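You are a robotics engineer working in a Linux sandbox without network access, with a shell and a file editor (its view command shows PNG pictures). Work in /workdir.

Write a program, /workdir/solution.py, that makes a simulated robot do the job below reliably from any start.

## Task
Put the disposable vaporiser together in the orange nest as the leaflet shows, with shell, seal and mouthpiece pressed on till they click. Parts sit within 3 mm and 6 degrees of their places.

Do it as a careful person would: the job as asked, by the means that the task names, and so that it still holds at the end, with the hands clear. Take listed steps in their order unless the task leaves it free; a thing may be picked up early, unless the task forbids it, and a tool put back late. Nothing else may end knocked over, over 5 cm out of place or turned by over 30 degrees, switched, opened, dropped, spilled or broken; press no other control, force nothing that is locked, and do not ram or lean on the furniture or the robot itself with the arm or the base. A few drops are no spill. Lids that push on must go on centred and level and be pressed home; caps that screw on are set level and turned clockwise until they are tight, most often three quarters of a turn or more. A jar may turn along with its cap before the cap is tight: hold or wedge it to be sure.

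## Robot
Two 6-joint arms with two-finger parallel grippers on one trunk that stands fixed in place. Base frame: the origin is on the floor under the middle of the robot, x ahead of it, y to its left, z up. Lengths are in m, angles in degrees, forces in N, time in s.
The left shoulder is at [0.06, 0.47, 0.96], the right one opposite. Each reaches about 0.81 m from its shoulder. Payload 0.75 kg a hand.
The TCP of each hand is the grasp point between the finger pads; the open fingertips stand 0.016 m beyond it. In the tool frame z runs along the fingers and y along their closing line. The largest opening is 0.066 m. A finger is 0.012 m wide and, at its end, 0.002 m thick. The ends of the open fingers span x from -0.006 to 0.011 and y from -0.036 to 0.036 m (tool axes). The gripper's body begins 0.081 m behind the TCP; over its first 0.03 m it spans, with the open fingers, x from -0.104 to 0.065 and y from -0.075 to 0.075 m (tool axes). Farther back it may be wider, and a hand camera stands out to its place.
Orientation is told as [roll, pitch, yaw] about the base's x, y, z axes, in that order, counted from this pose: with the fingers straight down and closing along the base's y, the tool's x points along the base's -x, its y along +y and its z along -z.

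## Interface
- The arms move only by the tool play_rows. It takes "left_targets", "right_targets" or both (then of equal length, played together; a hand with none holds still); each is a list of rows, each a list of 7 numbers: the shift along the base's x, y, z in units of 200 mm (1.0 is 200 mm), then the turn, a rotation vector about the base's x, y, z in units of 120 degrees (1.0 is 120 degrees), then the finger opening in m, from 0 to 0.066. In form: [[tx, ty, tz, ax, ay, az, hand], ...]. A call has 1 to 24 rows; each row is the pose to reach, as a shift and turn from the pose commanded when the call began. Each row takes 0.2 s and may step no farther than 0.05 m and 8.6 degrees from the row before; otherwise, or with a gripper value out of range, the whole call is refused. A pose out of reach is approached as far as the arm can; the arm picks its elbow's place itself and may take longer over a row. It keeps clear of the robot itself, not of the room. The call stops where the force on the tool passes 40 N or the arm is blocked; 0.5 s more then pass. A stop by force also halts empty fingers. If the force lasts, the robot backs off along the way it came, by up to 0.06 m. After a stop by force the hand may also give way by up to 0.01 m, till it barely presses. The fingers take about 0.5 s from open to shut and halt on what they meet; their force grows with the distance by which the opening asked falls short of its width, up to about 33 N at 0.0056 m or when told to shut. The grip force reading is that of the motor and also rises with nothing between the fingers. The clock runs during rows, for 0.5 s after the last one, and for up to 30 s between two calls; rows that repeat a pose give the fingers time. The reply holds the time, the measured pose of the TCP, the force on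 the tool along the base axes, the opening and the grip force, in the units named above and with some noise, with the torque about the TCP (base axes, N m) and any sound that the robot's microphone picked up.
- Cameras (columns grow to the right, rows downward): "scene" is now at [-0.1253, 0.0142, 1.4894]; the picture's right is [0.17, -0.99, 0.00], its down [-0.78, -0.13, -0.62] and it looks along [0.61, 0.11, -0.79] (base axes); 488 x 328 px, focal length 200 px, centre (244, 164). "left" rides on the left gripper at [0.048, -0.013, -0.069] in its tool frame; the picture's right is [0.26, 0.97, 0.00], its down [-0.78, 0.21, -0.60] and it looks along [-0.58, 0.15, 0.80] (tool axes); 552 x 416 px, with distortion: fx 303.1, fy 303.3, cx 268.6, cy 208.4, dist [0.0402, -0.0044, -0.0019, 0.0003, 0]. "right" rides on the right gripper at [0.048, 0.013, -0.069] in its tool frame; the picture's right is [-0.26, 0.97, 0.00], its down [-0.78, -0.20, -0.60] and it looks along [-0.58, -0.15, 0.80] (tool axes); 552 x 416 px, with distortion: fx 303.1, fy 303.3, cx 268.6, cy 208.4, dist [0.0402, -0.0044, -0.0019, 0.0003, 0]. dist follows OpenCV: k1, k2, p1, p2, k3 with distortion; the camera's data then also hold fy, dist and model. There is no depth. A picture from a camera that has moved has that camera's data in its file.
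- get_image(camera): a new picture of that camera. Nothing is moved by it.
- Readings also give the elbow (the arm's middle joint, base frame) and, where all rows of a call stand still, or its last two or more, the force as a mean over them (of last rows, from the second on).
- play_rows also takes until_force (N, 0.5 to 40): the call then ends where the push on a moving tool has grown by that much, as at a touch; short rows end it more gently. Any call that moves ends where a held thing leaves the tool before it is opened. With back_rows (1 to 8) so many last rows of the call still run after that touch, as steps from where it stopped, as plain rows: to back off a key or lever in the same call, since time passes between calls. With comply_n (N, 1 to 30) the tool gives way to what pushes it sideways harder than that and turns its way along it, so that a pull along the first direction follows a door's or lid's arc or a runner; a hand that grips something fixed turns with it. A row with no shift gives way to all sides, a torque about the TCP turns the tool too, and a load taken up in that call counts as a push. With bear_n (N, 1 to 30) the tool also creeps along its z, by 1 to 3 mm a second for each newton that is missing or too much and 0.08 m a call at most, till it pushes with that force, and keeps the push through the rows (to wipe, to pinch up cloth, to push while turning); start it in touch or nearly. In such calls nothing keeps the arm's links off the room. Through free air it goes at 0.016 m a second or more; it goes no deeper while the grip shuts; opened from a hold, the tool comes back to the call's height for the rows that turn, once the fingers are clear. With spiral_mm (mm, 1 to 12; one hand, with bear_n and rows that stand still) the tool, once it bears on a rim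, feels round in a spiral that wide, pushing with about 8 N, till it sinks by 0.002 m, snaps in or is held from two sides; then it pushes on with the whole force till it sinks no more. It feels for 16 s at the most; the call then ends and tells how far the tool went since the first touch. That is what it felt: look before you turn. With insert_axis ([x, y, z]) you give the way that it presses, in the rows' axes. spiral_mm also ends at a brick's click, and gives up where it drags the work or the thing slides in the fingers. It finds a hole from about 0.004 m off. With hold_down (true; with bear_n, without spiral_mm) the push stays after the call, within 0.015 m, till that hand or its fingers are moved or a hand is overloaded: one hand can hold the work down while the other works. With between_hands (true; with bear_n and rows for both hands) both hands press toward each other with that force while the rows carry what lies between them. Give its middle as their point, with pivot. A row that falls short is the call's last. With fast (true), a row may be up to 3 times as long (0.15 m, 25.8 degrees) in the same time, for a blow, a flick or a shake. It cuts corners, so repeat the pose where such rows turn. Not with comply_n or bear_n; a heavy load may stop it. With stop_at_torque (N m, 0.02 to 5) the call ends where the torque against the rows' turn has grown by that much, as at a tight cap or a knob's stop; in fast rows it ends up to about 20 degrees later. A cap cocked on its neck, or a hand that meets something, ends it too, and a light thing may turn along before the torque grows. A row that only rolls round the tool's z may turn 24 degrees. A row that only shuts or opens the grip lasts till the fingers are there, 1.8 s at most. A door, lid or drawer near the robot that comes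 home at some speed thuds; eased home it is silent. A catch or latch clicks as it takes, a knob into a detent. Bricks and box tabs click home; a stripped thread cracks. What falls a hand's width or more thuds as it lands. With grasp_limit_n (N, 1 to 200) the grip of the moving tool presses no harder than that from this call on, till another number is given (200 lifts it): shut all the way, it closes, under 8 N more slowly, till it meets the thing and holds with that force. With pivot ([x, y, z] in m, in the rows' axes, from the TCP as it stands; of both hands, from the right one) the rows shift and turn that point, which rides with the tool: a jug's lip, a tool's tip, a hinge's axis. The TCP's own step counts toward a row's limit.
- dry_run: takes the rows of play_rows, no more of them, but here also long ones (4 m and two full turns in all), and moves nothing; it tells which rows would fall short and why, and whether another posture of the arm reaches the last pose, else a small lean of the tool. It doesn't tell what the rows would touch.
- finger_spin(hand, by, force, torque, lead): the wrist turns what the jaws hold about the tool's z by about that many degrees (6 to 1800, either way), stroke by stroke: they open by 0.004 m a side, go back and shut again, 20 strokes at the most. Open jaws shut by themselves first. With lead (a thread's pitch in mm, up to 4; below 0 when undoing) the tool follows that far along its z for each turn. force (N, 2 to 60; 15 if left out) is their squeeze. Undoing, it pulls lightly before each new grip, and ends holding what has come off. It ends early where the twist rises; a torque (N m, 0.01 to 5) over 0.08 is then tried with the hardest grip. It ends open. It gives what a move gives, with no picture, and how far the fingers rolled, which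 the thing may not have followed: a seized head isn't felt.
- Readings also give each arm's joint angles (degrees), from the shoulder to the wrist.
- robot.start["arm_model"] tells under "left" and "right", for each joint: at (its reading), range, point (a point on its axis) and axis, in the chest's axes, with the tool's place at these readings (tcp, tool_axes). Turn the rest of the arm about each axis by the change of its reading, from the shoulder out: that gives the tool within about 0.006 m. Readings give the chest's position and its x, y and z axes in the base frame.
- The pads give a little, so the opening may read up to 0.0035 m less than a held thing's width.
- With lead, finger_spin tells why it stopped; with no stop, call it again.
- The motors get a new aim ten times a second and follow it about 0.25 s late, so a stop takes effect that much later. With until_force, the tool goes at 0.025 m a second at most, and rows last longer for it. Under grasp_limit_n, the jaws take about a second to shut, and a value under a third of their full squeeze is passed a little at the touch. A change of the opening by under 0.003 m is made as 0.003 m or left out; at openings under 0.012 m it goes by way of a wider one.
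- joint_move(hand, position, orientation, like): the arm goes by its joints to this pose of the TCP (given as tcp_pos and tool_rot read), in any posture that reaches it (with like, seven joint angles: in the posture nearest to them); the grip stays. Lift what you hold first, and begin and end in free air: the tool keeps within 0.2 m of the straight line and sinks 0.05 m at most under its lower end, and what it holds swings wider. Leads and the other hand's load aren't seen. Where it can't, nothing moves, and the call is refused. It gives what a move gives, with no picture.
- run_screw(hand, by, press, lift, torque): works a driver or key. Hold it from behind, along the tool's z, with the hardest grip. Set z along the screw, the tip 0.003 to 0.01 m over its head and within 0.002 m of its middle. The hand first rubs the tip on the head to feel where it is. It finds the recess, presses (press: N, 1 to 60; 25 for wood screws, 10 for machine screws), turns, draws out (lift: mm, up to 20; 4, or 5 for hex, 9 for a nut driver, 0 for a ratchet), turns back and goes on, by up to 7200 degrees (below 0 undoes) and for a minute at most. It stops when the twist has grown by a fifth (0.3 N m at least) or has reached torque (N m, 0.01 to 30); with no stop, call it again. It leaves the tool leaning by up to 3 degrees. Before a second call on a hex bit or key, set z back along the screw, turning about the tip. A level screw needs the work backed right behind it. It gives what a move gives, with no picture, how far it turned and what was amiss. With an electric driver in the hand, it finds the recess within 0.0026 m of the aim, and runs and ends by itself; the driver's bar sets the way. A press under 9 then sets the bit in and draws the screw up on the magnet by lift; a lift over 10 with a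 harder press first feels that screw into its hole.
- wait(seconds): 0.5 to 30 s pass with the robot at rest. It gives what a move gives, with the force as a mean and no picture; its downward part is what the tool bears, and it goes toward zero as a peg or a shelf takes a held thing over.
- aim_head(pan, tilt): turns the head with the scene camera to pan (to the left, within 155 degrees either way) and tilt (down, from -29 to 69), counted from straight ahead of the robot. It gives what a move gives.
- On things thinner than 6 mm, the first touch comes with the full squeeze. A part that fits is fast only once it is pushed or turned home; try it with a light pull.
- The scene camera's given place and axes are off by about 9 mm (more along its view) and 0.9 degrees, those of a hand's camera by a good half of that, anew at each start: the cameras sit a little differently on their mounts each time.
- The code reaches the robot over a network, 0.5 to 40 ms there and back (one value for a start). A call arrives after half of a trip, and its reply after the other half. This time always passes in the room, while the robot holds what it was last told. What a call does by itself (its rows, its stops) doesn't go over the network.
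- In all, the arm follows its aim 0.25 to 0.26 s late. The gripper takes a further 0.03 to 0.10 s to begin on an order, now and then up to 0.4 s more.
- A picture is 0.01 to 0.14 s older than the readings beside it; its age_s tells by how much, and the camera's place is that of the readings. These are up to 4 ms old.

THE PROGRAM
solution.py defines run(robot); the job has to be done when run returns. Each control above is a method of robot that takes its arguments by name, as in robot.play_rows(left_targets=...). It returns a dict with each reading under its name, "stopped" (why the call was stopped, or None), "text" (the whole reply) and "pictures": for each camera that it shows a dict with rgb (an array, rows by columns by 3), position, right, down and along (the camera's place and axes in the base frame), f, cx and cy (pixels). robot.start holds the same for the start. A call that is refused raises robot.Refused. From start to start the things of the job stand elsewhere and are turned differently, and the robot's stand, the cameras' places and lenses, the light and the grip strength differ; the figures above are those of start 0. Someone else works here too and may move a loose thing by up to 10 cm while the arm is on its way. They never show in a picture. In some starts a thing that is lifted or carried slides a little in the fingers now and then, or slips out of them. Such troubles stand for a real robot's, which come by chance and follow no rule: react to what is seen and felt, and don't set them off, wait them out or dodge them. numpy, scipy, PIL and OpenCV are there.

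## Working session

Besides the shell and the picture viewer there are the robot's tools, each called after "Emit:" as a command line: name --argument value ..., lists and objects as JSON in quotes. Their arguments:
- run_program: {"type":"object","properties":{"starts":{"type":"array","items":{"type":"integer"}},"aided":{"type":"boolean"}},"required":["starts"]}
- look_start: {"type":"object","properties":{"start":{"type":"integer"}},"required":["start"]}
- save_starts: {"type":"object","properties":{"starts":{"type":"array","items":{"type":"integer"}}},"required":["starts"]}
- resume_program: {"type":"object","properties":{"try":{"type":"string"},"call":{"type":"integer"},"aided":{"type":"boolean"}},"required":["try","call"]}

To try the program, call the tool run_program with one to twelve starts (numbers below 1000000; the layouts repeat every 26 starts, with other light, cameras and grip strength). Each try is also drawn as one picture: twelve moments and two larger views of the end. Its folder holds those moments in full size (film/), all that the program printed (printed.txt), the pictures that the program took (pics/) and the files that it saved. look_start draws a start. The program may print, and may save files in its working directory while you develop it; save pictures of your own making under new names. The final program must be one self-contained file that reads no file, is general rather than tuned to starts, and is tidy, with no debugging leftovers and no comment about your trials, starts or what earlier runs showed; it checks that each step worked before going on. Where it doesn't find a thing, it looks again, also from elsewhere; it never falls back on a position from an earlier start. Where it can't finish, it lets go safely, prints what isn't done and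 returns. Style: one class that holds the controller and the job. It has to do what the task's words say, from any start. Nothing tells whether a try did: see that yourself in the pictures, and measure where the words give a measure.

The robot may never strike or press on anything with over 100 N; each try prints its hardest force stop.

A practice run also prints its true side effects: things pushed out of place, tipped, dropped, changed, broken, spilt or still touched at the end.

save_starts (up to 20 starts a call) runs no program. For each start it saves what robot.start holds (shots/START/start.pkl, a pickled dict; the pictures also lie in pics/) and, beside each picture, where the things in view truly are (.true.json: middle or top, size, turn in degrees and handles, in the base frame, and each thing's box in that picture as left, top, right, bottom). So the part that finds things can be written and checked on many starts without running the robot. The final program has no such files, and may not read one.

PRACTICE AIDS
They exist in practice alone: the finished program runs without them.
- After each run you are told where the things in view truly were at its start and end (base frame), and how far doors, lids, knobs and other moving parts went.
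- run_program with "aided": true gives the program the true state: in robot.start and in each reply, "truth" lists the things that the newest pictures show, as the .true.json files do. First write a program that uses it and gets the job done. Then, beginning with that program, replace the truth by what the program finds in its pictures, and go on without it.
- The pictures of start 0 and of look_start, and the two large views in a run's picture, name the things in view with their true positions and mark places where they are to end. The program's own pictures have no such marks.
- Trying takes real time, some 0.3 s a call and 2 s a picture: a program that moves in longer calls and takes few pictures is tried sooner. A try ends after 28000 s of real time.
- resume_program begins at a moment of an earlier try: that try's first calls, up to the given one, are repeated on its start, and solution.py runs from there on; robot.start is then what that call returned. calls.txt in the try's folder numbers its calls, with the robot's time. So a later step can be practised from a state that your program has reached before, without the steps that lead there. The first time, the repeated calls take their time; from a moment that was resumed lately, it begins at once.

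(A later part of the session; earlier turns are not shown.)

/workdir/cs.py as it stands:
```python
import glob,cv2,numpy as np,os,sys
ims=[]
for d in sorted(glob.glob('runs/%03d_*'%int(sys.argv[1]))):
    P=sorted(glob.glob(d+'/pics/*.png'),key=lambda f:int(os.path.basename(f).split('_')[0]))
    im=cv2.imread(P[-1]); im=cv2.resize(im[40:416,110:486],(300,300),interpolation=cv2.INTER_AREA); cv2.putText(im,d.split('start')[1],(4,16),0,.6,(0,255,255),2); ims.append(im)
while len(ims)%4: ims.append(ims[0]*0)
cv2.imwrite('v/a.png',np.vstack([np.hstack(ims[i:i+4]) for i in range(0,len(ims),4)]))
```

View /workdir/v/a.png

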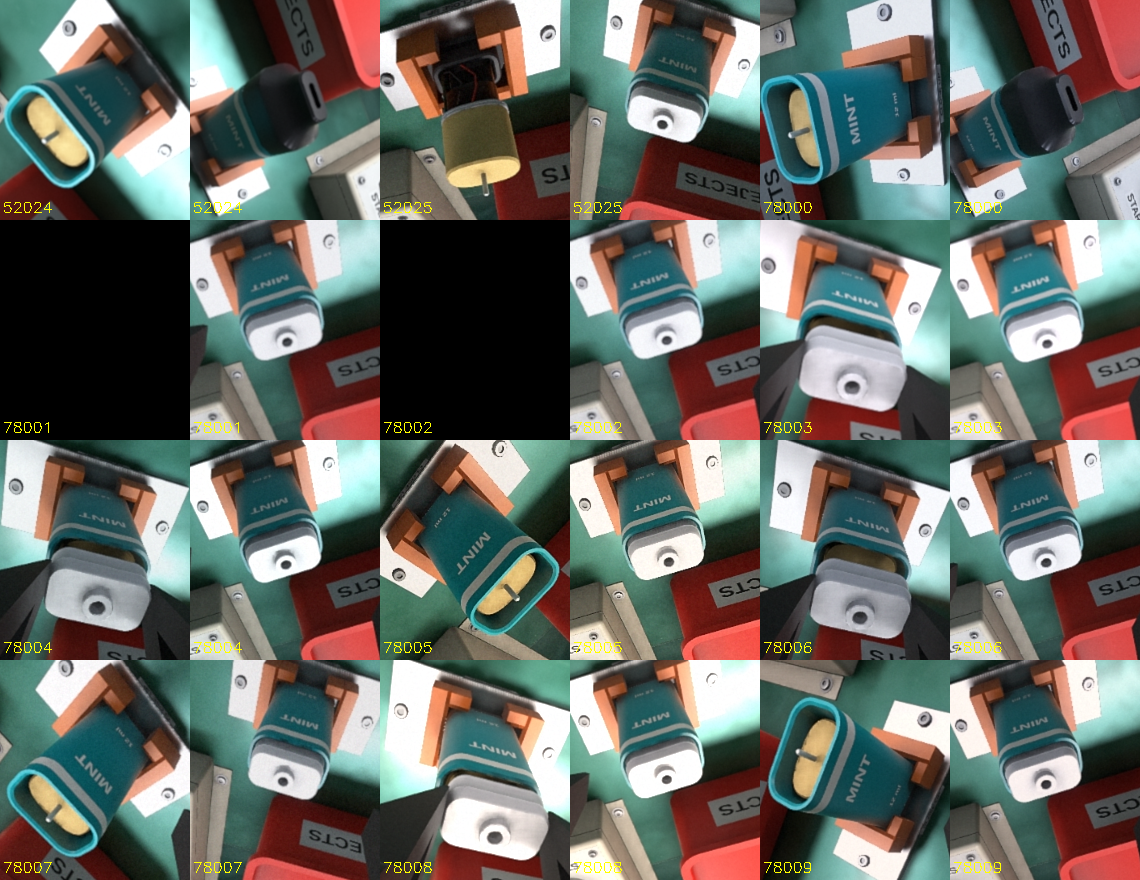

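Emit:
run_program --starts '[78010,78011,78012,78013,78014,78015,78016,78017,78018,78019,78020,78021]'

```text
start 78010: the program ran to its end; ended at 912 s after 420 calls; force stops 0; side effects: none; picture: runs/043_start78010/film.png
truly, at the start (base frame, m): end cap middle [0.237, 0.029, 0.768], turned 117.0 degrees; filled core middle [0.42, 0.11, 0.806], turned -90.0 degrees; teal shell middle [0.37, -0.074, 0.776], turned -94.0 degrees; top seal middle [0.329, -0.01, 0.771], turned -139.0 degrees; mouthpiece middle [0.474, -0.017, 0.772], turned 65.0 degrees; belt start key middle [0.54, -0.122, 0.825], slid to -0.0 (shut 0.0, open 0.005); belt stop key middle [0.54, -0.185, 0.825], slid to -0.0 (shut 0.0, open 0.005); counter zero key middle [0.54, -0.248, 0.825], slid to -0.0 (shut 0.0, open 0.005); top right parts cabinet drawer middle [0.725, 0.224, 0.929], slid to 0.0 (shut 0.0, open 0.125); emergency stop middle [0.533, -0.325, 0.843], slid to -0.0 (shut 0.0, open 0.009); top third parts cabinet drawer middle [0.725, 0.321, 0.929], slid to 0.0 (shut 0.0, open 0.125); reject bin middle [0.61, 0.05, 0.802], turned -90.0 degrees; middle right parts cabinet drawer middle [0.725, 0.224, 0.858], slid to 0.0 (shut 0.0, open 0.125); middle third parts cabinet drawer middle [0.725, 0.321, 0.858], slid to 0.0 (shut 0.0, open 0.125); main switch of the belt middle [0.648, -0.122, 0.825], turned to 90.0 degrees (shut 0.0, open 90.0); top second parts cabinet drawer middle [0.725, 0.419, 0.929], slid to 0.0 (shut 0.0, open 0.125)
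truly, at the end (base frame, m): teal shell middle [0.43, -0.02, 0.811], turned 90.0 degrees; mouthpiece middle [0.43, -0.02, 0.868], turned 90.0 degrees; emergency stop middle [0.533, -0.325, 0.843], slid to -0.0 (shut 0.0, open 0.009); test key middle [0.519, -0.497, 0.81], slid to -0.0 (shut 0.0, open 0.005); tester power switch middle [0.573, -0.497, 0.81], turned to 90.0 degrees (shut 0.0, open 90.0); call lamp switch middle [0.648, -0.35, 0.825], turned to 0.0 degrees (shut 0.0, open 90.0); bench lamp switch middle [0.648, -0.274, 0.825], turned to 90.0 degrees (shut 0.0, open 90.0); top second parts cabinet drawer middle [0.725, 0.419, 0.929], slid to 0.0 (shut 0.0, open 0.125)
truly, parts that move: belt start key slides from 0 (shut) to 5 (open) mm: -0 at the start, -0 to -0 on the way, -0 at the end; belt stop key slides from 0 (shut) to 5 (open) mm: -0 at the start, -0 to -0 on the way, -0 at the end; counter zero key slides from 0 (shut) to 5 (open) mm: -0 at the start, -0 to -0 on the way, -0 at the end; top right parts cabinet drawer slides from 0 (shut) to 125 (open) mm: 0 at the start, 0 to 0 on the way, 0 at the end; emergency stop slides from 0 (shut) to 9 (open) mm: -0 at the start, -0 to -0 on the way, -0 at the end; top third parts cabinet drawer slides from 0 (shut) to 125 (open) mm: 0 at the start, 0 to 0 on the way, 0 at the end; middle right parts cabinet drawer slides from 0 (shut) to 125 (open) mm: 0 at the start, 0 to 0 on the way, 0 at the end; middle third parts cabinet drawer slides from 0 (shut) to 125 (open) mm: 0 at the start, 0 to 0 on the way, 0 at the end
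The vaporiser is put together.

start 78011: the program ran to its end; ended at 879 s after 421 calls; force stops 0; side effects: none; picture: runs/043_start78011/film.png
truly, at the start (base frame, m): end cap middle [0.295, -0.155, 0.768], turned -77.0 degrees; filled core middle [0.42, 0.21, 0.806], turned -90.0 degrees; teal shell middle [0.441, -0.194, 0.772], turned 142.0 degrees; top seal middle [0.341, 0.004, 0.771], turned -5.0 degrees; mouthpiece middle [0.464, -0.044, 0.771], turned 55.0 degrees; emergency stop middle [0.533, -0.225, 0.843], slid to -0.0 (shut 0.0, open 0.009); counter zero key middle [0.54, -0.148, 0.825], slid to -0.0 (shut 0.0, open 0.005); belt stop key middle [0.54, -0.085, 0.825], slid to -0.0 (shut 0.0, open 0.005); belt start key middle [0.54, -0.022, 0.825], slid to -0.0 (shut 0.0, open 0.005); reject bin middle [0.61, 0.15, 0.802], turned -90.0 degrees
truly, at the end (base frame, m): end cap middle [0.43, 0.08, 0.774], turned -90.0 degrees; teal shell middle [0.43, 0.08, 0.811], turned 90.0 degrees; mouthpiece middle [0.43, 0.08, 0.868], turned 90.0 degrees; test key middle [0.519, -0.397, 0.81], slid to -0.0 (shut 0.0, open 0.005); tester power switch middle [0.573, -0.397, 0.81], turned to 90.0 degrees (shut 0.0, open 90.0); emergency stop middle [0.533, -0.225, 0.843], slid to -0.0 (shut 0.0, open 0.009); top third parts cabinet drawer middle [0.725, 0.421, 0.929], slid to 0.0 (shut 0.0, open 0.125); call lamp switch middle [0.648, -0.25, 0.825], turned to 0.0 degrees (shut 0.0, open 90.0)
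truly, parts that move: emergency stop slides from 0 (shut) to 9 (open) mm: -0 at the start, -0 to -0 on the way, -0 at the end; counter zero key slides from 0 (shut) to 5 (open) mm: -0 at the start, -0 to -0 on the way, -0 at the end; belt stop key slides from 0 (shut) to 5 (open) mm: -0 at the start, -0 to -0 on the way, -0 at the end; belt start key slides from 0 (shut) to 5 (open) mm: -0 at the start, -0 to -0 on the way, -0 at the end; top third parts cabinet drawer slides from 0 (shut) to 125 (open) mm: 0 at the start, 0 to 0 on the way, 0 at the end; tester power switch turns from 0 (shut) to 90 (open) degrees: 90 at the start, 90 to 90 on the way, 90 at the end; call lamp switch turns from 0 (shut) to 90 (open) degrees: 0 at the start, 0 to 0 on the way, 0 at the end; test key slides from 0 (shut) to 5 (open) mm: -0 at the start, -0 to -0 on the way, -0 at the end
The vaporiser is put together.

start 78012: the program ran to its end; ended at 752 s after 378 calls; force stops 0; side effects: none; picture: runs/043_start78012/film.png
truly, at the start (base frame, m): end cap middle [0.303, -0.005, 0.768], turned -36.0 degrees; filled core middle [0.42, 0.21, 0.806], turned -90.0 degrees; teal shell middle [0.322, -0.155, 0.772], turned 127.0 degrees; top seal middle [0.3, 0.154, 0.771], turned 53.0 degrees; mouthpiece middle [0.418, -0.036, 0.771], turned 123.0 degrees; belt stop key middle [0.54, -0.085, 0.825], slid to -0.0 (shut 0.0, open 0.005); belt start key middle [0.54, -0.022, 0.825], slid to -0.0 (shut 0.0, open 0.005); counter zero key middle [0.54, -0.148, 0.825], slid to -0.0 (shut 0.0, open 0.005); emergency stop middle [0.533, -0.225, 0.843], slid to -0.0 (shut 0.0, open 0.009); belt speed dial middle [0.648, -0.098, 0.825], turned to 70.0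 degrees (shut 0.0, open 140.0); main switch of the belt middle [0.648, -0.022, 0.825], turned to 90.0 degrees (shut 0.0, open 90.0); bench lamp switch middle [0.648, -0.174, 0.825], turned to 90.0 degrees (shut 0.0, open 90.0); call lamp switch middle [0.648, -0.25, 0.825], turned to 0.0 degrees (shut 0.0, open 90.0); reject bin middle [0.61, 0.15, 0.802], turned -90.0 degrees; tester power switch middle [0.573, -0.397, 0.81], turned to 90.0 degrees (shut 0.0, open 90.0)
truly, at the end (base frame, m): end cap middle [0.43, 0.08, 0.774], turned -90.0 degrees; teal shell middle [0.43, 0.08, 0.811], turned 90.0 degrees; mouthpiece middle [0.43, 0.08, 0.868], turned 90.0 degrees; test key middle [0.519, -0.397, 0.81], slid to -0.0 (shut 0.0, open 0.005); tester power switch middle [0.573, -0.397, 0.81], turned to 90.0 degrees (shut 0.0, open 90.0); emergency stop middle [0.533, -0.225, 0.843], slid to -0.0 (shut 0.0, open 0.009); top third parts cabinet drawer middle [0.725, 0.421, 0.929], slid to 0.0 (shut 0.0, open 0.125); call lamp switch middle [0.648, -0.25, 0.825], turned to 0.0 degrees (shut 0.0, open 90.0)
truly, parts that move: belt stop key slides from 0 (shut) to 5 (open) mm: -0 at the start, -0 to -0 on the way, -0 at the end; belt start key slides from 0 (shut) to 5 (open) mm: -0 at the start, -0 to -0 on the way, -0 at the end; counter zero key slides from 0 (shut) to 5 (open) mm: -0 at the start, -0 to -0 on the way, -0 at the end; emergency stop slides from 0 (shut) to 9 (open) mm: -0 at the start, -0 to -0 on the way, -0 at the end; belt speed dial turns from 0 (shut) to 140 (open) degrees: 70 at the start, 70 to 70 on the way, 70 at the end; main switch of the belt turns from 0 (shut) to 90 (open) degrees: 90 at the start, 90 to 90 on the way, 90 at the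 end; bench lamp switch turns from 0 (shut) to 90 (open) degrees: 90 at the start, 90 to 90 on the way, 90 at the end; call lamp switch turns from 0 (shut) to 90 (open) degrees: 0 at the start, 0 to 0 on the way, 0 at the end
The vaporiser is put together.

start 78013: the program ran to its end; ended at 680 s after 333 calls; force stops 0; side effects: none; picture: runs/043_start78013/film.png
truly, at the start (base frame, m): end cap middle [0.301, 0.201, 0.768], turned -85.0 degrees; filled core middle [0.42, 0.26, 0.806], turned -90.0 degrees; teal shell middle [0.421, 0.01, 0.772], turned -130.0 degrees; top seal middle [0.356, 0.181, 0.771], turned 113.0 degrees; mouthpiece middle [0.351, -0.094, 0.771], turned -109.0 degrees; belt stop key middle [0.54, -0.035, 0.825], slid to -0.0 (shut 0.0, open 0.005); counter zero key middle [0.54, -0.098, 0.825], slid to -0.0 (shut 0.0, open 0.005); belt start key middle [0.54, 0.028, 0.825], slid to -0.0 (shut 0.0, open 0.005); emergency stop middle [0.533, -0.175, 0.843], slid to -0.0 (shut 0.0, open 0.009); belt speed dial middle [0.648, -0.048, 0.825], turned to 70.0 degrees (shut 0.0, open 140.0); main switch of the belt middle [0.648, 0.028, 0.825], turned to 90.0 degrees (shut 0.0, open 90.0); bench lamp switch middle [0.648, -0.124, 0.825], turned to 90.0 degrees (shut 0.0, open 90.0); call lamp switch middle [0.648, -0.2, 0.825], turned to 0.0 degrees (shut 0.0, open 90.0); test key middle [0.519, -0.347, 0.81], slid to -0.0 (shut 0.0, open 0.005); reject bin middle [0.61, 0.2, 0.802], turned -90.0 degrees; tester power switch middle [0.573, -0.347, 0.81], turned to 90.0 degrees (shut 0.0, open 90.0)
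truly, at the end (base frame, m): end cap middle [0.43, 0.13, 0.774], turned -91.0 degrees; teal shell middle [0.43, 0.13, 0.811], turned 90.0 degrees; mouthpiece middle [0.43, 0.13, 0.868], turned 91.0 degrees; test key middle [0.519, -0.347, 0.81], slid to -0.0 (shut 0.0, open 0.005); tester power switch middle [0.573, -0.347, 0.81], turned to 90.0 degrees (shut 0.0, open 90.0); emergency stop middle [0.533, -0.175, 0.843], slid to -0.0 (shut 0.0, open 0.009); top right parts cabinet drawer middle [0.725, 0.374, 0.929], slid to 0.0 (shut 0.0, open 0.125); top third parts cabinet drawer middle [0.725, 0.471, 0.929], slid to 0.0 (shut 0.0, open 0.125)
truly, parts that move: belt stop key slides from 0 (shut) to 5 (open) mm: -0 at the start, -0 to -0 on the way, -0 at the end; counter zero key slides from 0 (shut) to 5 (open) mm: -0 at the start, -0 to -0 on the way, -0 at the end; belt start key slides from 0 (shut) to 5 (open) mm: -0 at the start, -0 to -0 on the way, -0 at the end; emergency stop slides from 0 (shut) to 9 (open) mm: -0 at the start, -0 to -0 on the way, -0 at the end; belt speed dial turns from 0 (shut) to 140 (open) degrees: 70 at the start, 70 to 70 on the way, 70 at the end; main switch of the belt turns from 0 (shut) to 90 (open) degrees: 90 at the start, 90 to 90 on the way, 90 at the end; bench lamp switch turns from 0 (shut) to 90 (open) degrees: 90 at the start, 90 to 90 on the way, 90 at the end; call lamp switch turns from 0 (shut) to 90 (open) degrees: 0 at the start, 0 to 0 on the way, 0 at the end
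The vaporiser is put together.

start 78014: the program ran to its end; ended at 750 s after 359 calls; force stops 0; side effects: none; picture: runs/043_start78014/film.png
truly, at the start (base frame, m): end cap middle [0.355, 0.026, 0.768], turned -130.0 degrees; filled core middle [0.42, 0.26, 0.806], turned -90.0 degrees; teal shell middle [0.45, -0.091, 0.772], turned -179.0 degrees; top seal middle [0.347, 0.116, 0.771], turned 99.0 degrees; mouthpiece middle [0.356, -0.058, 0.771], turned -33.0 degrees; emergency stop middle [0.533, -0.175, 0.843], slid to -0.0 (shut 0.0, open 0.009); counter zero key middle [0.54, -0.098, 0.825], slid to -0.0 (shut 0.0, open 0.005); belt stop key middle [0.54, -0.035, 0.825], slid to -0.0 (shut 0.0, open 0.005); belt start key middle [0.54, 0.028, 0.825], slid to -0.0 (shut 0.0, open 0.005); bench lamp switch middle [0.648, -0.124, 0.825], turned to 90.0 degrees (shut 0.0, open 90.0); belt speed dial middle [0.648, -0.048, 0.825], turned to 70.0 degrees (shut 0.0, open 140.0); call lamp switch middle [0.648, -0.2, 0.825], turned to 0.0 degrees (shut 0.0, open 90.0); main switch of the belt middle [0.648, 0.028, 0.825], turned to 90.0 degrees (shut 0.0, open 90.0); tester power switch middle [0.573, -0.347, 0.81], turned to 90.0 degrees (shut 0.0, open 90.0); reject bin middle [0.61, 0.2, 0.802], turned -90.0 degrees
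truly, at the end (base frame, m): end cap middle [0.43, 0.13, 0.774], turned -90.0 degrees; teal shell middle [0.43, 0.13, 0.811], turned 90.0 degrees; mouthpiece middle [0.43, 0.13, 0.868], turned 90.0 degrees; test key middle [0.519, -0.347, 0.81], slid to -0.0 (shut 0.0, open 0.005); tester power switch middle [0.573, -0.347, 0.81], turned to 90.0 degrees (shut 0.0, open 90.0); emergency stop middle [0.533, -0.175, 0.843], slid to -0.0 (shut 0.0, open 0.009); top right parts cabinet drawer middle [0.725, 0.374, 0.929], slid to 0.0 (shut 0.0, open 0.125); top third parts cabinet drawer middle [0.725, 0.471, 0.929], slid to 0.0 (shut 0.0, open 0.125)
truly, parts that move: emergency stop slides from 0 (shut) to 9 (open) mm: -0 at the start, -0 to -0 on the way, -0 at the end; counter zero key slides from 0 (shut) to 5 (open) mm: -0 at the start, -0 to -0 on the way, -0 at the end; belt stop key slides from 0 (shut) to 5 (open) mm: -0 at the start, -0 to -0 on the way, -0 at the end; belt start key slides from 0 (shut) to 5 (open) mm: -0 at the start, -0 to -0 on the way, -0 at the end; bench lamp switch turns from 0 (shut) to 90 (open) degrees: 90 at the start, 90 to 90 on the way, 90 at the end; belt speed dial turns from 0 (shut) to 140 (open) degrees: 70 at the start, 70 to 70 on the way, 70 at the end; call lamp switch turns from 0 (shut) to 90 (open) degrees: 0 at the start, 0 to 0 on the way, 0 at the end; main switch of the belt turns from 0 (shut) to 90 (open) degrees: 90 at the start, 90 to 90 on the way, 90 at the end
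The vaporiser is put together.

start 78015: the program ran to its end; ended at 973 s after 482 calls; force stops 0; side effects: none; picture: runs/043_start78015/film.png
truly, at the start (base frame, m): end cap middle [0.427, -0.121, 0.768], turned 34.0 degrees; filled core middle [0.42, 0.21, 0.806], turned -90.0 degrees; teal shell middle [0.338, 0.114, 0.772], turned -83.0 degrees; top seal middle [0.399, -0.041, 0.771], turned 122.0 degrees; mouthpiece middle [0.295, 0.044, 0.771], turned -34.0 degrees; belt stop key middle [0.54, -0.085, 0.825], slid to -0.0 (shut 0.0, open 0.005); counter zero key middle [0.54, -0.148, 0.825], slid to -0.0 (shut 0.0, open 0.005); belt start key middle [0.54, -0.022, 0.825], slid to -0.0 (shut 0.0, open 0.005); emergency stop middle [0.533, -0.225, 0.843], slid to -0.0 (shut 0.0, open 0.009); reject bin middle [0.61, 0.15, 0.802], turned -90.0 degrees; belt speed dial middle [0.648, -0.098, 0.825], turned to 70.0 degrees (shut 0.0, open 140.0); main switch of the belt middle [0.648, -0.022, 0.825], turned to 90.0 degrees (shut 0.0, open 90.0); bench lamp switch middle [0.648, -0.174, 0.825], turned to 90.0 degrees (shut 0.0, open 90.0); call lamp switch middle [0.648, -0.25, 0.825], turned to 0.0 degrees (shut 0.0, open 90.0); top right parts cabinet drawer middle [0.725, 0.324, 0.929], slid to 0.0 (shut 0.0, open 0.125); middle right parts cabinet drawer middle [0.725, 0.324, 0.858], slid to 0.0 (shut 0.0, open 0.125)
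truly, at the end (base frame, m): end cap middle [0.43, 0.08, 0.774], turned -91.0 degrees; teal shell middle [0.43, 0.08, 0.811], turned 90.0 degrees; mouthpiece middle [0.43, 0.08, 0.868], turned 90.0 degrees; test key middle [0.519, -0.397, 0.81], slid to -0.0 (shut 0.0, open 0.005); tester power switch middle [0.573, -0.397, 0.81], turned to 90.0 degrees (shut 0.0, open 90.0); emergency stop middle [0.533, -0.225, 0.843], slid to -0.0 (shut 0.0, open 0.009); top third parts cabinet drawer middle [0.725, 0.421, 0.929], slid to 0.0 (shut 0.0, open 0.125); call lamp switch middle [0.648, -0.25, 0.825], turned to 0.0 degrees (shut 0.0, open 90.0)
truly, parts that move: belt stop key slides from 0 (shut) to 5 (open) mm: -0 at the start, -0 to -0 on the way, -0 at the end; counter zero key slides from 0 (shut) to 5 (open) mm: -0 at the start, -0 to -0 on the way, -0 at the end; belt start key slides from 0 (shut) to 5 (open) mm: -0 at the start, -0 to -0 on the way, -0 at the end; emergency stop slides from 0 (shut) to 9 (open) mm: -0 at the start, -0 to -0 on the way, -0 at the end; belt speed dial turns from 0 (shut) to 140 (open) degrees: 70 at the start, 70 to 70 on the way, 70 at the end; main switch of the belt turns from 0 (shut) to 90 (open) degrees: 90 at the start, 90 to 90 on the way, 90 at the end; bench lamp switch turns from 0 (shut) to 90 (open) degrees: 90 at the start, 90 to 90 on the way, 90 at the end; call lamp switch turns from 0 (shut) to 90 (open) degrees: 0 at the start, 0 to 0 on the way, 0 at the end
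The vaporiser is put together.

start 78016: the program ran to its end; ended at 787 s after 381 calls; force stops 0; side effects: none; picture: runs/043_start78016/film.png
truly, at the start (base frame, m): end cap middle [0.347, 0.167, 0.768], turned -176.0 degrees; filled core middle [0.42, 0.21, 0.806], turned -90.0 degrees; teal shell middle [0.444, -0.245, 0.772], turned -154.0 degrees; top seal middle [0.273, -0.105, 0.771], turned 64.0 degrees; mouthpiece middle [0.36, -0.109, 0.771], turned -13.0 degrees; belt stop key middle [0.54, -0.085, 0.825], slid to -0.0 (shut 0.0, open 0.005); counter zero key middle [0.54, -0.148, 0.825], slid to -0.0 (shut 0.0, open 0.005); emergency stop middle [0.533, -0.225, 0.843], slid to -0.0 (shut 0.0, open 0.009); belt start key middle [0.54, -0.022, 0.825], slid to -0.0 (shut 0.0, open 0.005); belt speed dial middle [0.648, -0.098, 0.825], turned to 70.0 degrees (shut 0.0, open 140.0); bench lamp switch middle [0.648, -0.174, 0.825], turned to 90.0 degrees (shut 0.0, open 90.0); main switch of the belt middle [0.648, -0.022, 0.825], turned to 90.0 degrees (shut 0.0, open 90.0); call lamp switch middle [0.648, -0.25, 0.825], turned to 0.0 degrees (shut 0.0, open 90.0); reject bin middle [0.61, 0.15, 0.802], turned -90.0 degrees; tester power switch middle [0.573, -0.397, 0.81], turned to 90.0 degrees (shut 0.0, open 90.0)
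truly, at the end (base frame, m): end cap middle [0.43, 0.08, 0.774], turned 90.0 degrees; teal shell middle [0.43, 0.08, 0.811], turned 90.0 degrees; mouthpiece middle [0.43, 0.08, 0.868], turned 90.0 degrees; test key middle [0.519, -0.397, 0.81], slid to -0.0 (shut 0.0, open 0.005); tester power switch middle [0.573, -0.397, 0.81], turned to 90.0 degrees (shut 0.0, open 90.0); emergency stop middle [0.533, -0.225, 0.843], slid to -0.0 (shut 0.0, open 0.009); top third parts cabinet drawer middle [0.725, 0.421, 0.929], slid to 0.0 (shut 0.0, open 0.125); call lamp switch middle [0.648, -0.25, 0.825], turned to 0.0 degrees (shut 0.0, open 90.0); top right parts cabinet drawer middle [0.725, 0.324, 0.929], slid to 0.0 (shut 0.0, open 0.125); top second parts cabinet drawer middle [0.725, 0.518, 0.929], slid to 0.0 (shut 0.0, open 0.125)
truly, parts that move: belt stop key slides from 0 (shut) to 5 (open) mm: -0 at the start, -0 to -0 on the way, -0 at the end; counter zero key slides from 0 (shut) to 5 (open) mm: -0 at the start, -0 to -0 on the way, -0 at the end; emergency stop slides from 0 (shut) to 9 (open) mm: -0 at the start, -0 to -0 on the way, -0 at the end; belt start key slides from 0 (shut) to 5 (open) mm: -0 at the start, -0 to -0 on the way, -0 at the end; belt speed dial turns from 0 (shut) to 140 (open) degrees: 70 at the start, 70 to 70 on the way, 70 at the end; bench lamp switch turns from 0 (shut) to 90 (open) degrees: 90 at the start, 90 to 90 on the way, 90 at the end; main switch of the belt turns from 0 (shut) to 90 (open) degrees: 90 at the start, 90 to 90 on the way, 90 at the end; call lamp switch turns from 0 (shut) to 90 (open) degrees: 0 at the start, 0 to 0 on the way, 0 at the end
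The vaporiser is put together.

start 78017: the program ran to its end; ended at 740 s after 368 calls; force stops 0; side effects: none; picture: runs/043_start78017/film.png
truly, at the start (base frame, m): end cap middle [0.368, 0.135, 0.768], turned 18.0 degrees; filled core middle [0.47, 0.21, 0.806], turned -90.0 degrees; teal shell middle [0.381, -0.082, 0.772], turned 43.0 degrees; top seal middle [0.409, 0.07, 0.771], turned -22.0 degrees; mouthpiece middle [0.36, 0.001, 0.771], turned 173.0 degrees; belt stop key middle [0.59, -0.085, 0.825], slid to -0.0 (shut 0.0, open 0.005); counter zero key middle [0.59, -0.148, 0.825], slid to -0.0 (shut 0.0, open 0.005); belt start key middle [0.59, -0.022, 0.825], slid to -0.0 (shut 0.0, open 0.005); emergency stop middle [0.583, -0.225, 0.843], slid to -0.0 (shut 0.0, open 0.009); reject bin middle [0.66, 0.15, 0.802], turned -90.0 degrees; belt speed dial middle [0.698, -0.098, 0.825], turned to 70.0 degrees (shut 0.0, open 140.0); main switch of the belt middle [0.698, -0.022, 0.825], turned to 90.0 degrees (shut 0.0, open 90.0); bench lamp switch middle [0.698, -0.174, 0.825], turned to 90.0 degrees (shut 0.0, open 90.0); top right parts cabinet drawer middle [0.775, 0.324, 0.929], slid to 0.0 (shut 0.0, open 0.125); call lamp switch middle [0.698, -0.25, 0.825], turned to 0.0 degrees (shut 0.0, open 90.0)
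truly, at the end (base frame, m): end cap middle [0.48, 0.08, 0.774], turned -91.0 degrees; teal shell middle [0.48, 0.08, 0.811], turned 90.0 degrees; mouthpiece middle [0.48, 0.08, 0.868], turned 89.0 degrees; test key middle [0.569, -0.397, 0.81], slid to -0.0 (shut 0.0, open 0.005); emergency stop middle [0.583, -0.225, 0.843], slid to -0.0 (shut 0.0, open 0.009); tester power switch middle [0.623, -0.397, 0.81], turned to 90.0 degrees (shut 0.0, open 90.0)
truly, parts that move: belt stop key slides from 0 (shut) to 5 (open) mm: -0 at the start, -0 to -0 on the way, -0 at the end; counter zero key slides from 0 (shut) to 5 (open) mm: -0 at the start, -0 to -0 on the way, -0 at the end; belt start key slides from 0 (shut) to 5 (open) mm: -0 at the start, -0 to -0 on the way, -0 at the end; emergency stop slides from 0 (shut) to 9 (open) mm: -0 at the start, -0 to -0 on the way, -0 at the end; belt speed dial turns from 0 (shut) to 140 (open) degrees: 70 at the start, 70 to 70 on the way, 70 at the end; main switch of the belt turns from 0 (shut) to 90 (open) degrees: 90 at the start, 90 to 90 on the way, 90 at the end; bench lamp switch turns from 0 (shut) to 90 (open) degrees: 90 at the start, 90 to 90 on the way, 90 at the end; top right parts cabinet drawer slides from 0 (shut) to 125 (open) mm: 0 at the start, 0 to 0 on the way, 0 at the end
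The vaporiser is put together.

start 78018: the program ran to its end; ended at 719 s after 350 calls; force stops 0; side effects: none; picture: runs/043_start78018/film.png
truly, at the start (base frame, m): end cap middle [0.273, 0.023, 0.768], turned -69.0 degrees; filled core middle [0.42, 0.21, 0.806], turned -90.0 degrees; teal shell middle [0.369, -0.164, 0.772], turned 9.0 degrees; top seal middle [0.375, 0.02, 0.771], turned -9.0 degrees; mouthpiece middle [0.364, 0.108, 0.771], turned -7.0 degrees; belt stop key middle [0.54, -0.085, 0.825], slid to -0.0 (shut 0.0, open 0.005); belt start key middle [0.54, -0.022, 0.825], slid to -0.0 (shut 0.0, open 0.005); counter zero key middle [0.54, -0.148, 0.825], slid to -0.0 (shut 0.0, open 0.005); emergency stop middle [0.533, -0.225, 0.843], slid to -0.0 (shut 0.0, open 0.009); reject bin middle [0.61, 0.15, 0.802], turned -90.0 degrees; belt speed dial middle [0.648, -0.098, 0.825], turned to 70.0 degrees (shut 0.0, open 140.0); main switch of the belt middle [0.648, -0.022, 0.825], turned to 90.0 degrees (shut 0.0, open 90.0); bench lamp switch middle [0.648, -0.174, 0.825], turned to 90.0 degrees (shut 0.0, open 90.0); top right parts cabinet drawer middle [0.725, 0.324, 0.929], slid to 0.0 (shut 0.0, open 0.125); call lamp switch middle [0.648, -0.25, 0.825], turned to 0.0 degrees (shut 0.0, open 90.0); middle right parts cabinet drawer middle [0.725, 0.324, 0.858], slid to 0.0 (shut 0.0, open 0.125)
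truly, at the end (base frame, m): end cap middle [0.43, 0.08, 0.774], turned -90.0 degrees; teal shell middle [0.43, 0.08, 0.811], turned 90.0 degrees; mouthpiece middle [0.43, 0.08, 0.868], turned 90.0 degrees; test key middle [0.519, -0.397, 0.81], slid to -0.0 (shut 0.0, open 0.005); tester power switch middle [0.573, -0.397, 0.81], turned to 90.0 degrees (shut 0.0, open 90.0); emergency stop middle [0.533, -0.225, 0.843], slid to -0.0 (shut 0.0, open 0.009); counter zero key middle [0.54, -0.148, 0.825], slid to -0.0 (shut 0.0, open 0.005); top third parts cabinet drawer middle [0.725, 0.421, 0.929], slid to 0.0 (shut 0.0, open 0.125); call lamp switch middle [0.648, -0.25, 0.825], turned to 0.0 degrees (shut 0.0, open 90.0)
truly, parts that move: belt stop key slides from 0 (shut) to 5 (open) mm: -0 at the start, -0 to -0 on the way, -0 at the end; belt start key slides from 0 (shut) to 5 (open) mm: -0 at the start, -0 to -0 on the way, -0 at the end; counter zero key slides from 0 (shut) to 5 (open) mm: -0 at the start, -0 to -0 on the way, -0 at the end; emergency stop slides from 0 (shut) to 9 (open) mm: -0 at the start, -0 to -0 on the way, -0 at the end; belt speed dial turns from 0 (shut) to 140 (open) degrees: 70 at the start, 70 to 70 on the way, 70 at the end; main switch of the belt turns from 0 (shut) to 90 (open) degrees: 90 at the start, 90 to 90 on the way, 90 at the end; bench lamp switch turns from 0 (shut) to 90 (open) degrees: 90 at the start, 90 to 90 on the way, 90 at the end; top right parts cabinet drawer slides from 0 (shut) to 125 (open) mm: 0 at the start, 0 to 0 on the way, 0 at the end
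The vaporiser is put together.

start 78019: the program ran to its end; ended at 758 s after 378 calls; force stops 0; side effects: none; picture: runs/043_start78019/film.png
truly, at the start (base frame, m): end cap middle [0.255, 0.256, 0.768], turned 124.0 degrees; filled core middle [0.42, 0.21, 0.806], turned -90.0 degrees; teal shell middle [0.415, -0.011, 0.776], turned 157.0 degrees; top seal middle [0.307, 0.26, 0.771], turned -88.0 degrees; mouthpiece middle [0.331, -0.038, 0.771], turned 173.0 degrees; belt start key middle [0.54, -0.022, 0.825], slid to -0.0 (shut 0.0, open 0.005); belt stop key middle [0.54, -0.085, 0.825], slid to -0.0 (shut 0.0, open 0.005); counter zero key middle [0.54, -0.148, 0.825], slid to -0.0 (shut 0.0, open 0.005); emergency stop middle [0.533, -0.225, 0.843], slid to -0.0 (shut 0.0, open 0.009); main switch of the belt middle [0.648, -0.022, 0.825], turned to 90.0 degrees (shut 0.0, open 90.0); belt speed dial middle [0.648, -0.098, 0.825], turned to 70.0 degrees (shut 0.0, open 140.0); reject bin middle [0.61, 0.15, 0.802], turned -90.0 degrees; bench lamp switch middle [0.648, -0.174, 0.825], turned to 90.0 degrees (shut 0.0, open 90.0); call lamp switch middle [0.648, -0.25, 0.825], turned to 0.0 degrees (shut 0.0, open 90.0); top right parts cabinet drawer middle [0.725, 0.324, 0.929], slid to 0.0 (shut 0.0, open 0.125); top third parts cabinet drawer middle [0.725, 0.421, 0.929], slid to 0.0 (shut 0.0, open 0.125)
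truly, at the end (base frame, m): end cap middle [0.43, 0.08, 0.774], turned 90.0 degrees; teal shell middle [0.43, 0.08, 0.811], turned 90.0 degrees; mouthpiece middle [0.43, 0.08, 0.868], turned 91.0 degrees; test key middle [0.519, -0.397, 0.81], slid to -0.0 (shut 0.0, open 0.005); tester power switch middle [0.573, -0.397, 0.81], turned to 90.0 degrees (shut 0.0, open 90.0); emergency stop middle [0.533, -0.225, 0.843], slid to -0.0 (shut 0.0, open 0.009); top third parts cabinet drawer middle [0.725, 0.421, 0.929], slid to 0.0 (shut 0.0, open 0.125); call lamp switch middle [0.648, -0.25, 0.825], turned to 0.0 degrees (shut 0.0, open 90.0)
truly, parts that move: belt start key slides from 0 (shut) to 5 (open) mm: -0 at the start, -0 to -0 on the way, -0 at the end; belt stop key slides from 0 (shut) to 5 (open) mm: -0 at the start, -0 to -0 on the way, -0 at the end; counter zero key slides from 0 (shut) to 5 (open) mm: -0 at the start, -0 to -0 on the way, -0 at the end; emergency stop slides from 0 (shut) to 9 (open) mm: -0 at the start, -0 to -0 on the way, -0 at the end; main switch of the belt turns from 0 (shut) to 90 (open) degrees: 90 at the start, 90 to 90 on the way, 90 at the end; belt speed dial turns from 0 (shut) to 140 (open) degrees: 70 at the start, 70 to 70 on the way, 70 at the end; bench lamp switch turns from 0 (shut) to 90 (open) degrees: 90 at the start, 90 to 90 on the way, 90 at the end; call lamp switch turns from 0 (shut) to 90 (open) degrees: 0 at the start, 0 to 0 on the way, 0 at the end
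The vaporiser is put together.

start 78020: the program ran to its end; ended at 744 s after 368 calls; force stops 0; side effects: none; picture: runs/043_start78020/film.png
truly, at the start (base frame, m): end cap middle [0.324, 0.189, 0.768], turned 80.0 degrees; filled core middle [0.42, 0.21, 0.806], turned -90.0 degrees; teal shell middle [0.3, 0.083, 0.772], turned -49.0 degrees; top seal middle [0.465, 0.256, 0.771], turned -44.0 degrees; mouthpiece middle [0.437, -0.08, 0.771], turned -20.0 degrees; belt start key middle [0.54, -0.022, 0.825], slid to -0.0 (shut 0.0, open 0.005); belt stop key middle [0.54, -0.085, 0.825], slid to -0.0 (shut 0.0, open 0.005); counter zero key middle [0.54, -0.148, 0.825], slid to -0.0 (shut 0.0, open 0.005); emergency stop middle [0.533, -0.225, 0.843], slid to -0.0 (shut 0.0, open 0.009); top third parts cabinet drawer middle [0.725, 0.421, 0.929], slid to 0.0 (shut 0.0, open 0.125); top right parts cabinet drawer middle [0.725, 0.324, 0.929], slid to 0.0 (shut 0.0, open 0.125); top second parts cabinet drawer middle [0.725, 0.518, 0.929], slid to 0.0 (shut 0.0, open 0.125); middle third parts cabinet drawer middle [0.725, 0.421, 0.858], slid to 0.0 (shut 0.0, open 0.125); main switch of the belt middle [0.648, -0.022, 0.825], turned to 90.0 degrees (shut 0.0, open 90.0); middle right parts cabinet drawer middle [0.725, 0.324, 0.858], slid to 0.0 (shut 0.0, open 0.125); belt speed dial middle [0.648, -0.098, 0.825], turned to 70.0 degrees (shut 0.0, open 140.0)
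truly, at the end (base frame, m): end cap middle [0.43, 0.08, 0.774], turned 90.0 degrees; teal shell middle [0.43, 0.08, 0.811], turned 90.0 degrees; mouthpiece middle [0.43, 0.08, 0.868], turned 90.0 degrees; test key middle [0.519, -0.397, 0.81], slid to -0.0 (shut 0.0, open 0.005); tester power switch middle [0.573, -0.397, 0.81], turned to 90.0 degrees (shut 0.0, open 90.0); emergency stop middle [0.533, -0.225, 0.843], slid to -0.0 (shut 0.0, open 0.009); top third parts cabinet drawer middle [0.725, 0.421, 0.929], slid to 0.0 (shut 0.0, open 0.125); call lamp switch middle [0.648, -0.25, 0.825], turned to 0.0 degrees (shut 0.0, open 90.0); top second parts cabinet drawer middle [0.725, 0.518, 0.929], slid to 0.0 (shut 0.0, open 0.125); top right parts cabinet drawer middle [0.725, 0.324, 0.929], slid to 0.0 (shut 0.0, open 0.125)
truly, parts that move: belt start key slides from 0 (shut) to 5 (open) mm: -0 at the start, -0 to -0 on the way, -0 at the end; belt stop key slides from 0 (shut) to 5 (open) mm: -0 at the start, -0 to -0 on the way, -0 at the end; counter zero key slides from 0 (shut) to 5 (open) mm: -0 at the start, -0 to -0 on the way, -0 at the end; emergency stop slides from 0 (shut) to 9 (open) mm: -0 at the start, -0 to -0 on the way, -0 at the end; top third parts cabinet drawer slides from 0 (shut) to 125 (open) mm: 0 at the start, 0 to 0 on the way, 0 at the end; top right parts cabinet drawer slides from 0 (shut) to 125 (open) mm: 0 at the start, 0 to 0 on the way, 0 at the end; top second parts cabinet drawer slides from 0 (shut) to 125 (open) mm: 0 at the start, 0 to 0 on the way, 0 at the end; middle third parts cabinet drawer slides from 0 (shut) to 125 (open) mm: 0 at the start, 0 to 0 on the way, 0 at the end
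The vaporiser is put together.

start 78021: the program ran to its end; ended at 962 s after 466 calls; force stops 0; side effects: none; picture: runs/043_start78021/film.png
truly, at the start (base frame, m): end cap middle [0.531, 0.045, 0.768], turned 18.0 degrees; filled core middle [0.52, 0.26, 0.806], turned -90.0 degrees; teal shell middle [0.572, 0.265, 0.772], turned 24.0 degrees; top seal middle [0.438, -0.103, 0.771], turned 15.0 degrees; mouthpiece middle [0.432, -0.041, 0.771], turned -80.0 degrees; top right parts cabinet drawer middle [0.825, 0.374, 0.929], slid to 0.0 (shut 0.0, open 0.125); reject bin middle [0.71, 0.2, 0.802], turned -90.0 degrees; top third parts cabinet drawer middle [0.825, 0.471, 0.929], slid to 0.0 (shut 0.0, open 0.125); middle right parts cabinet drawer middle [0.825, 0.374, 0.858], slid to 0.0 (shut 0.0, open 0.125); belt stop key middle [0.64, -0.035, 0.825], slid to -0.0 (shut 0.0, open 0.005); counter zero key middle [0.64, -0.098, 0.825], slid to -0.0 (shut 0.0, open 0.005); emergency stop middle [0.633, -0.175, 0.843], slid to -0.0 (shut 0.0, open 0.009); belt start key middle [0.64, 0.028, 0.825], slid to -0.0 (shut 0.0, open 0.005); middle third parts cabinet drawer middle [0.825, 0.471, 0.858], slid to 0.0 (shut 0.0, open 0.125); top second parts cabinet drawer middle [0.825, 0.568, 0.929], slid to 0.0 (shut 0.0, open 0.125)
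truly, at the end (base frame, m): end cap middle [0.53, 0.13, 0.774], turned -90.0 degrees; teal shell middle [0.53, 0.13, 0.811], turned 90.0 degrees; mouthpiece middle [0.53, 0.13, 0.868], turned 90.0 degrees; test key middle [0.619, -0.347, 0.81], slid to -0.0 (shut 0.0, open 0.005); tester power switch middle [0.673, -0.347, 0.81], turned to 90.0 degrees (shut 0.0, open 90.0)
truly, parts that move: top right parts cabinet drawer slides from 0 (shut) to 125 (open) mm: 0 at the start, 0 to 0 on the way, 0 at the end; top third parts cabinet drawer slides from 0 (shut) to 125 (open) mm: 0 at the start, 0 to 0 on the way, 0 at the end; middle right parts cabinet drawer slides from 0 (shut) to 125 (open) mm: 0 at the start, 0 to 0 on the way, 0 at the end; belt stop key slides from 0 (shut) to 5 (open) mm: -0 at the start, -0 to -0 on the way, -0 at the end; counter zero key slides from 0 (shut) to 5 (open) mm: -0 at the start, -0 to -0 on the way, -0 at the end; emergency stop slides from 0 (shut) to 9 (open) mm: -0 at the start, -0 to -0 on the way, -0 at the end; belt start key slides from 0 (shut) to 5 (open) mm: -0 at the start, -0 to -0 on the way, -0 at the end; middle third parts cabinet drawer slides from 0 (shut) to 125 (open) mm: 0 at the start, 0 to 0 on the way, 0 at the end
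The vaporiser is put together.
```

```bash
cd /workdir; md5sum solution.py; for d in runs/043_*; do echo $d joint_moves: $(grep -n joint_move $d/calls.txt | cut -d: -f1) pics $(ls $d/pics/*.png | wc -l); done; python cs.py 43; cat > strip.py <<'E'
import glob,cv2,numpy as np,os,sys
d='runs/%03d_start%d/'%(int(sys.argv[1]),int(sys.argv[2])); a,b=int(sys.argv[3]),int(sys.argv[4])
calls=[int(l.split()[0]) for l in open(d+'calls.txt') if 'get_image' in l]
P=sorted(glob.glob(d+'pics/*.png'),key=lambda f:int(os.path.basename(f).split('_')[0])); P=P[len(P)-len(calls):]
ims=[]
for c,p in zip(calls,P):
    if a<=c<=b:
        im=cv2.resize(cv2.imread(p)[10:310,120:420],(120,120),interpolation=cv2.INTER_AREA); cv2.putText(im,str(c),(2,12),0,.45,(0,255,255),1); ims.append(im)
while len(ims)%10: ims.append(ims[0]*0)
cv2.imwrite(sys.argv[5],np.vstack([np.hstack(ims[i:i+10]) for i in range(0,len(ims),10)]))
E
python strip.py 43 78015 70 999 v/b.png; python strip.py 43 78021 70 999 v/c.png
```

```text
dffa691345ed3e41e23b377b6192c793  solution.py
runs/043_start78010 joint_moves: 1 2 pics 92
runs/043_start78011 joint_moves: 1 2 pics 97
runs/043_start78012 joint_moves: 1 2 pics 91
runs/043_start78013 joint_moves: 1 2 pics 79
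runs/043_start78014 joint_moves: 1 2 pics 85
runs/043_start78015 joint_moves: 1 2 pics 119
runs/043_start78016 joint_moves: 1 2 pics 91
runs/043_start78017 joint_moves: 1 2 pics 84
runs/043_start78018 joint_moves: 1 2 pics 85
runs/043_start78019 joint_moves: 1 2 pics 89
runs/043_start78020 joint_moves: 1 2 pics 84
runs/043_start78021 joint_moves: 1 2 pics 109
```

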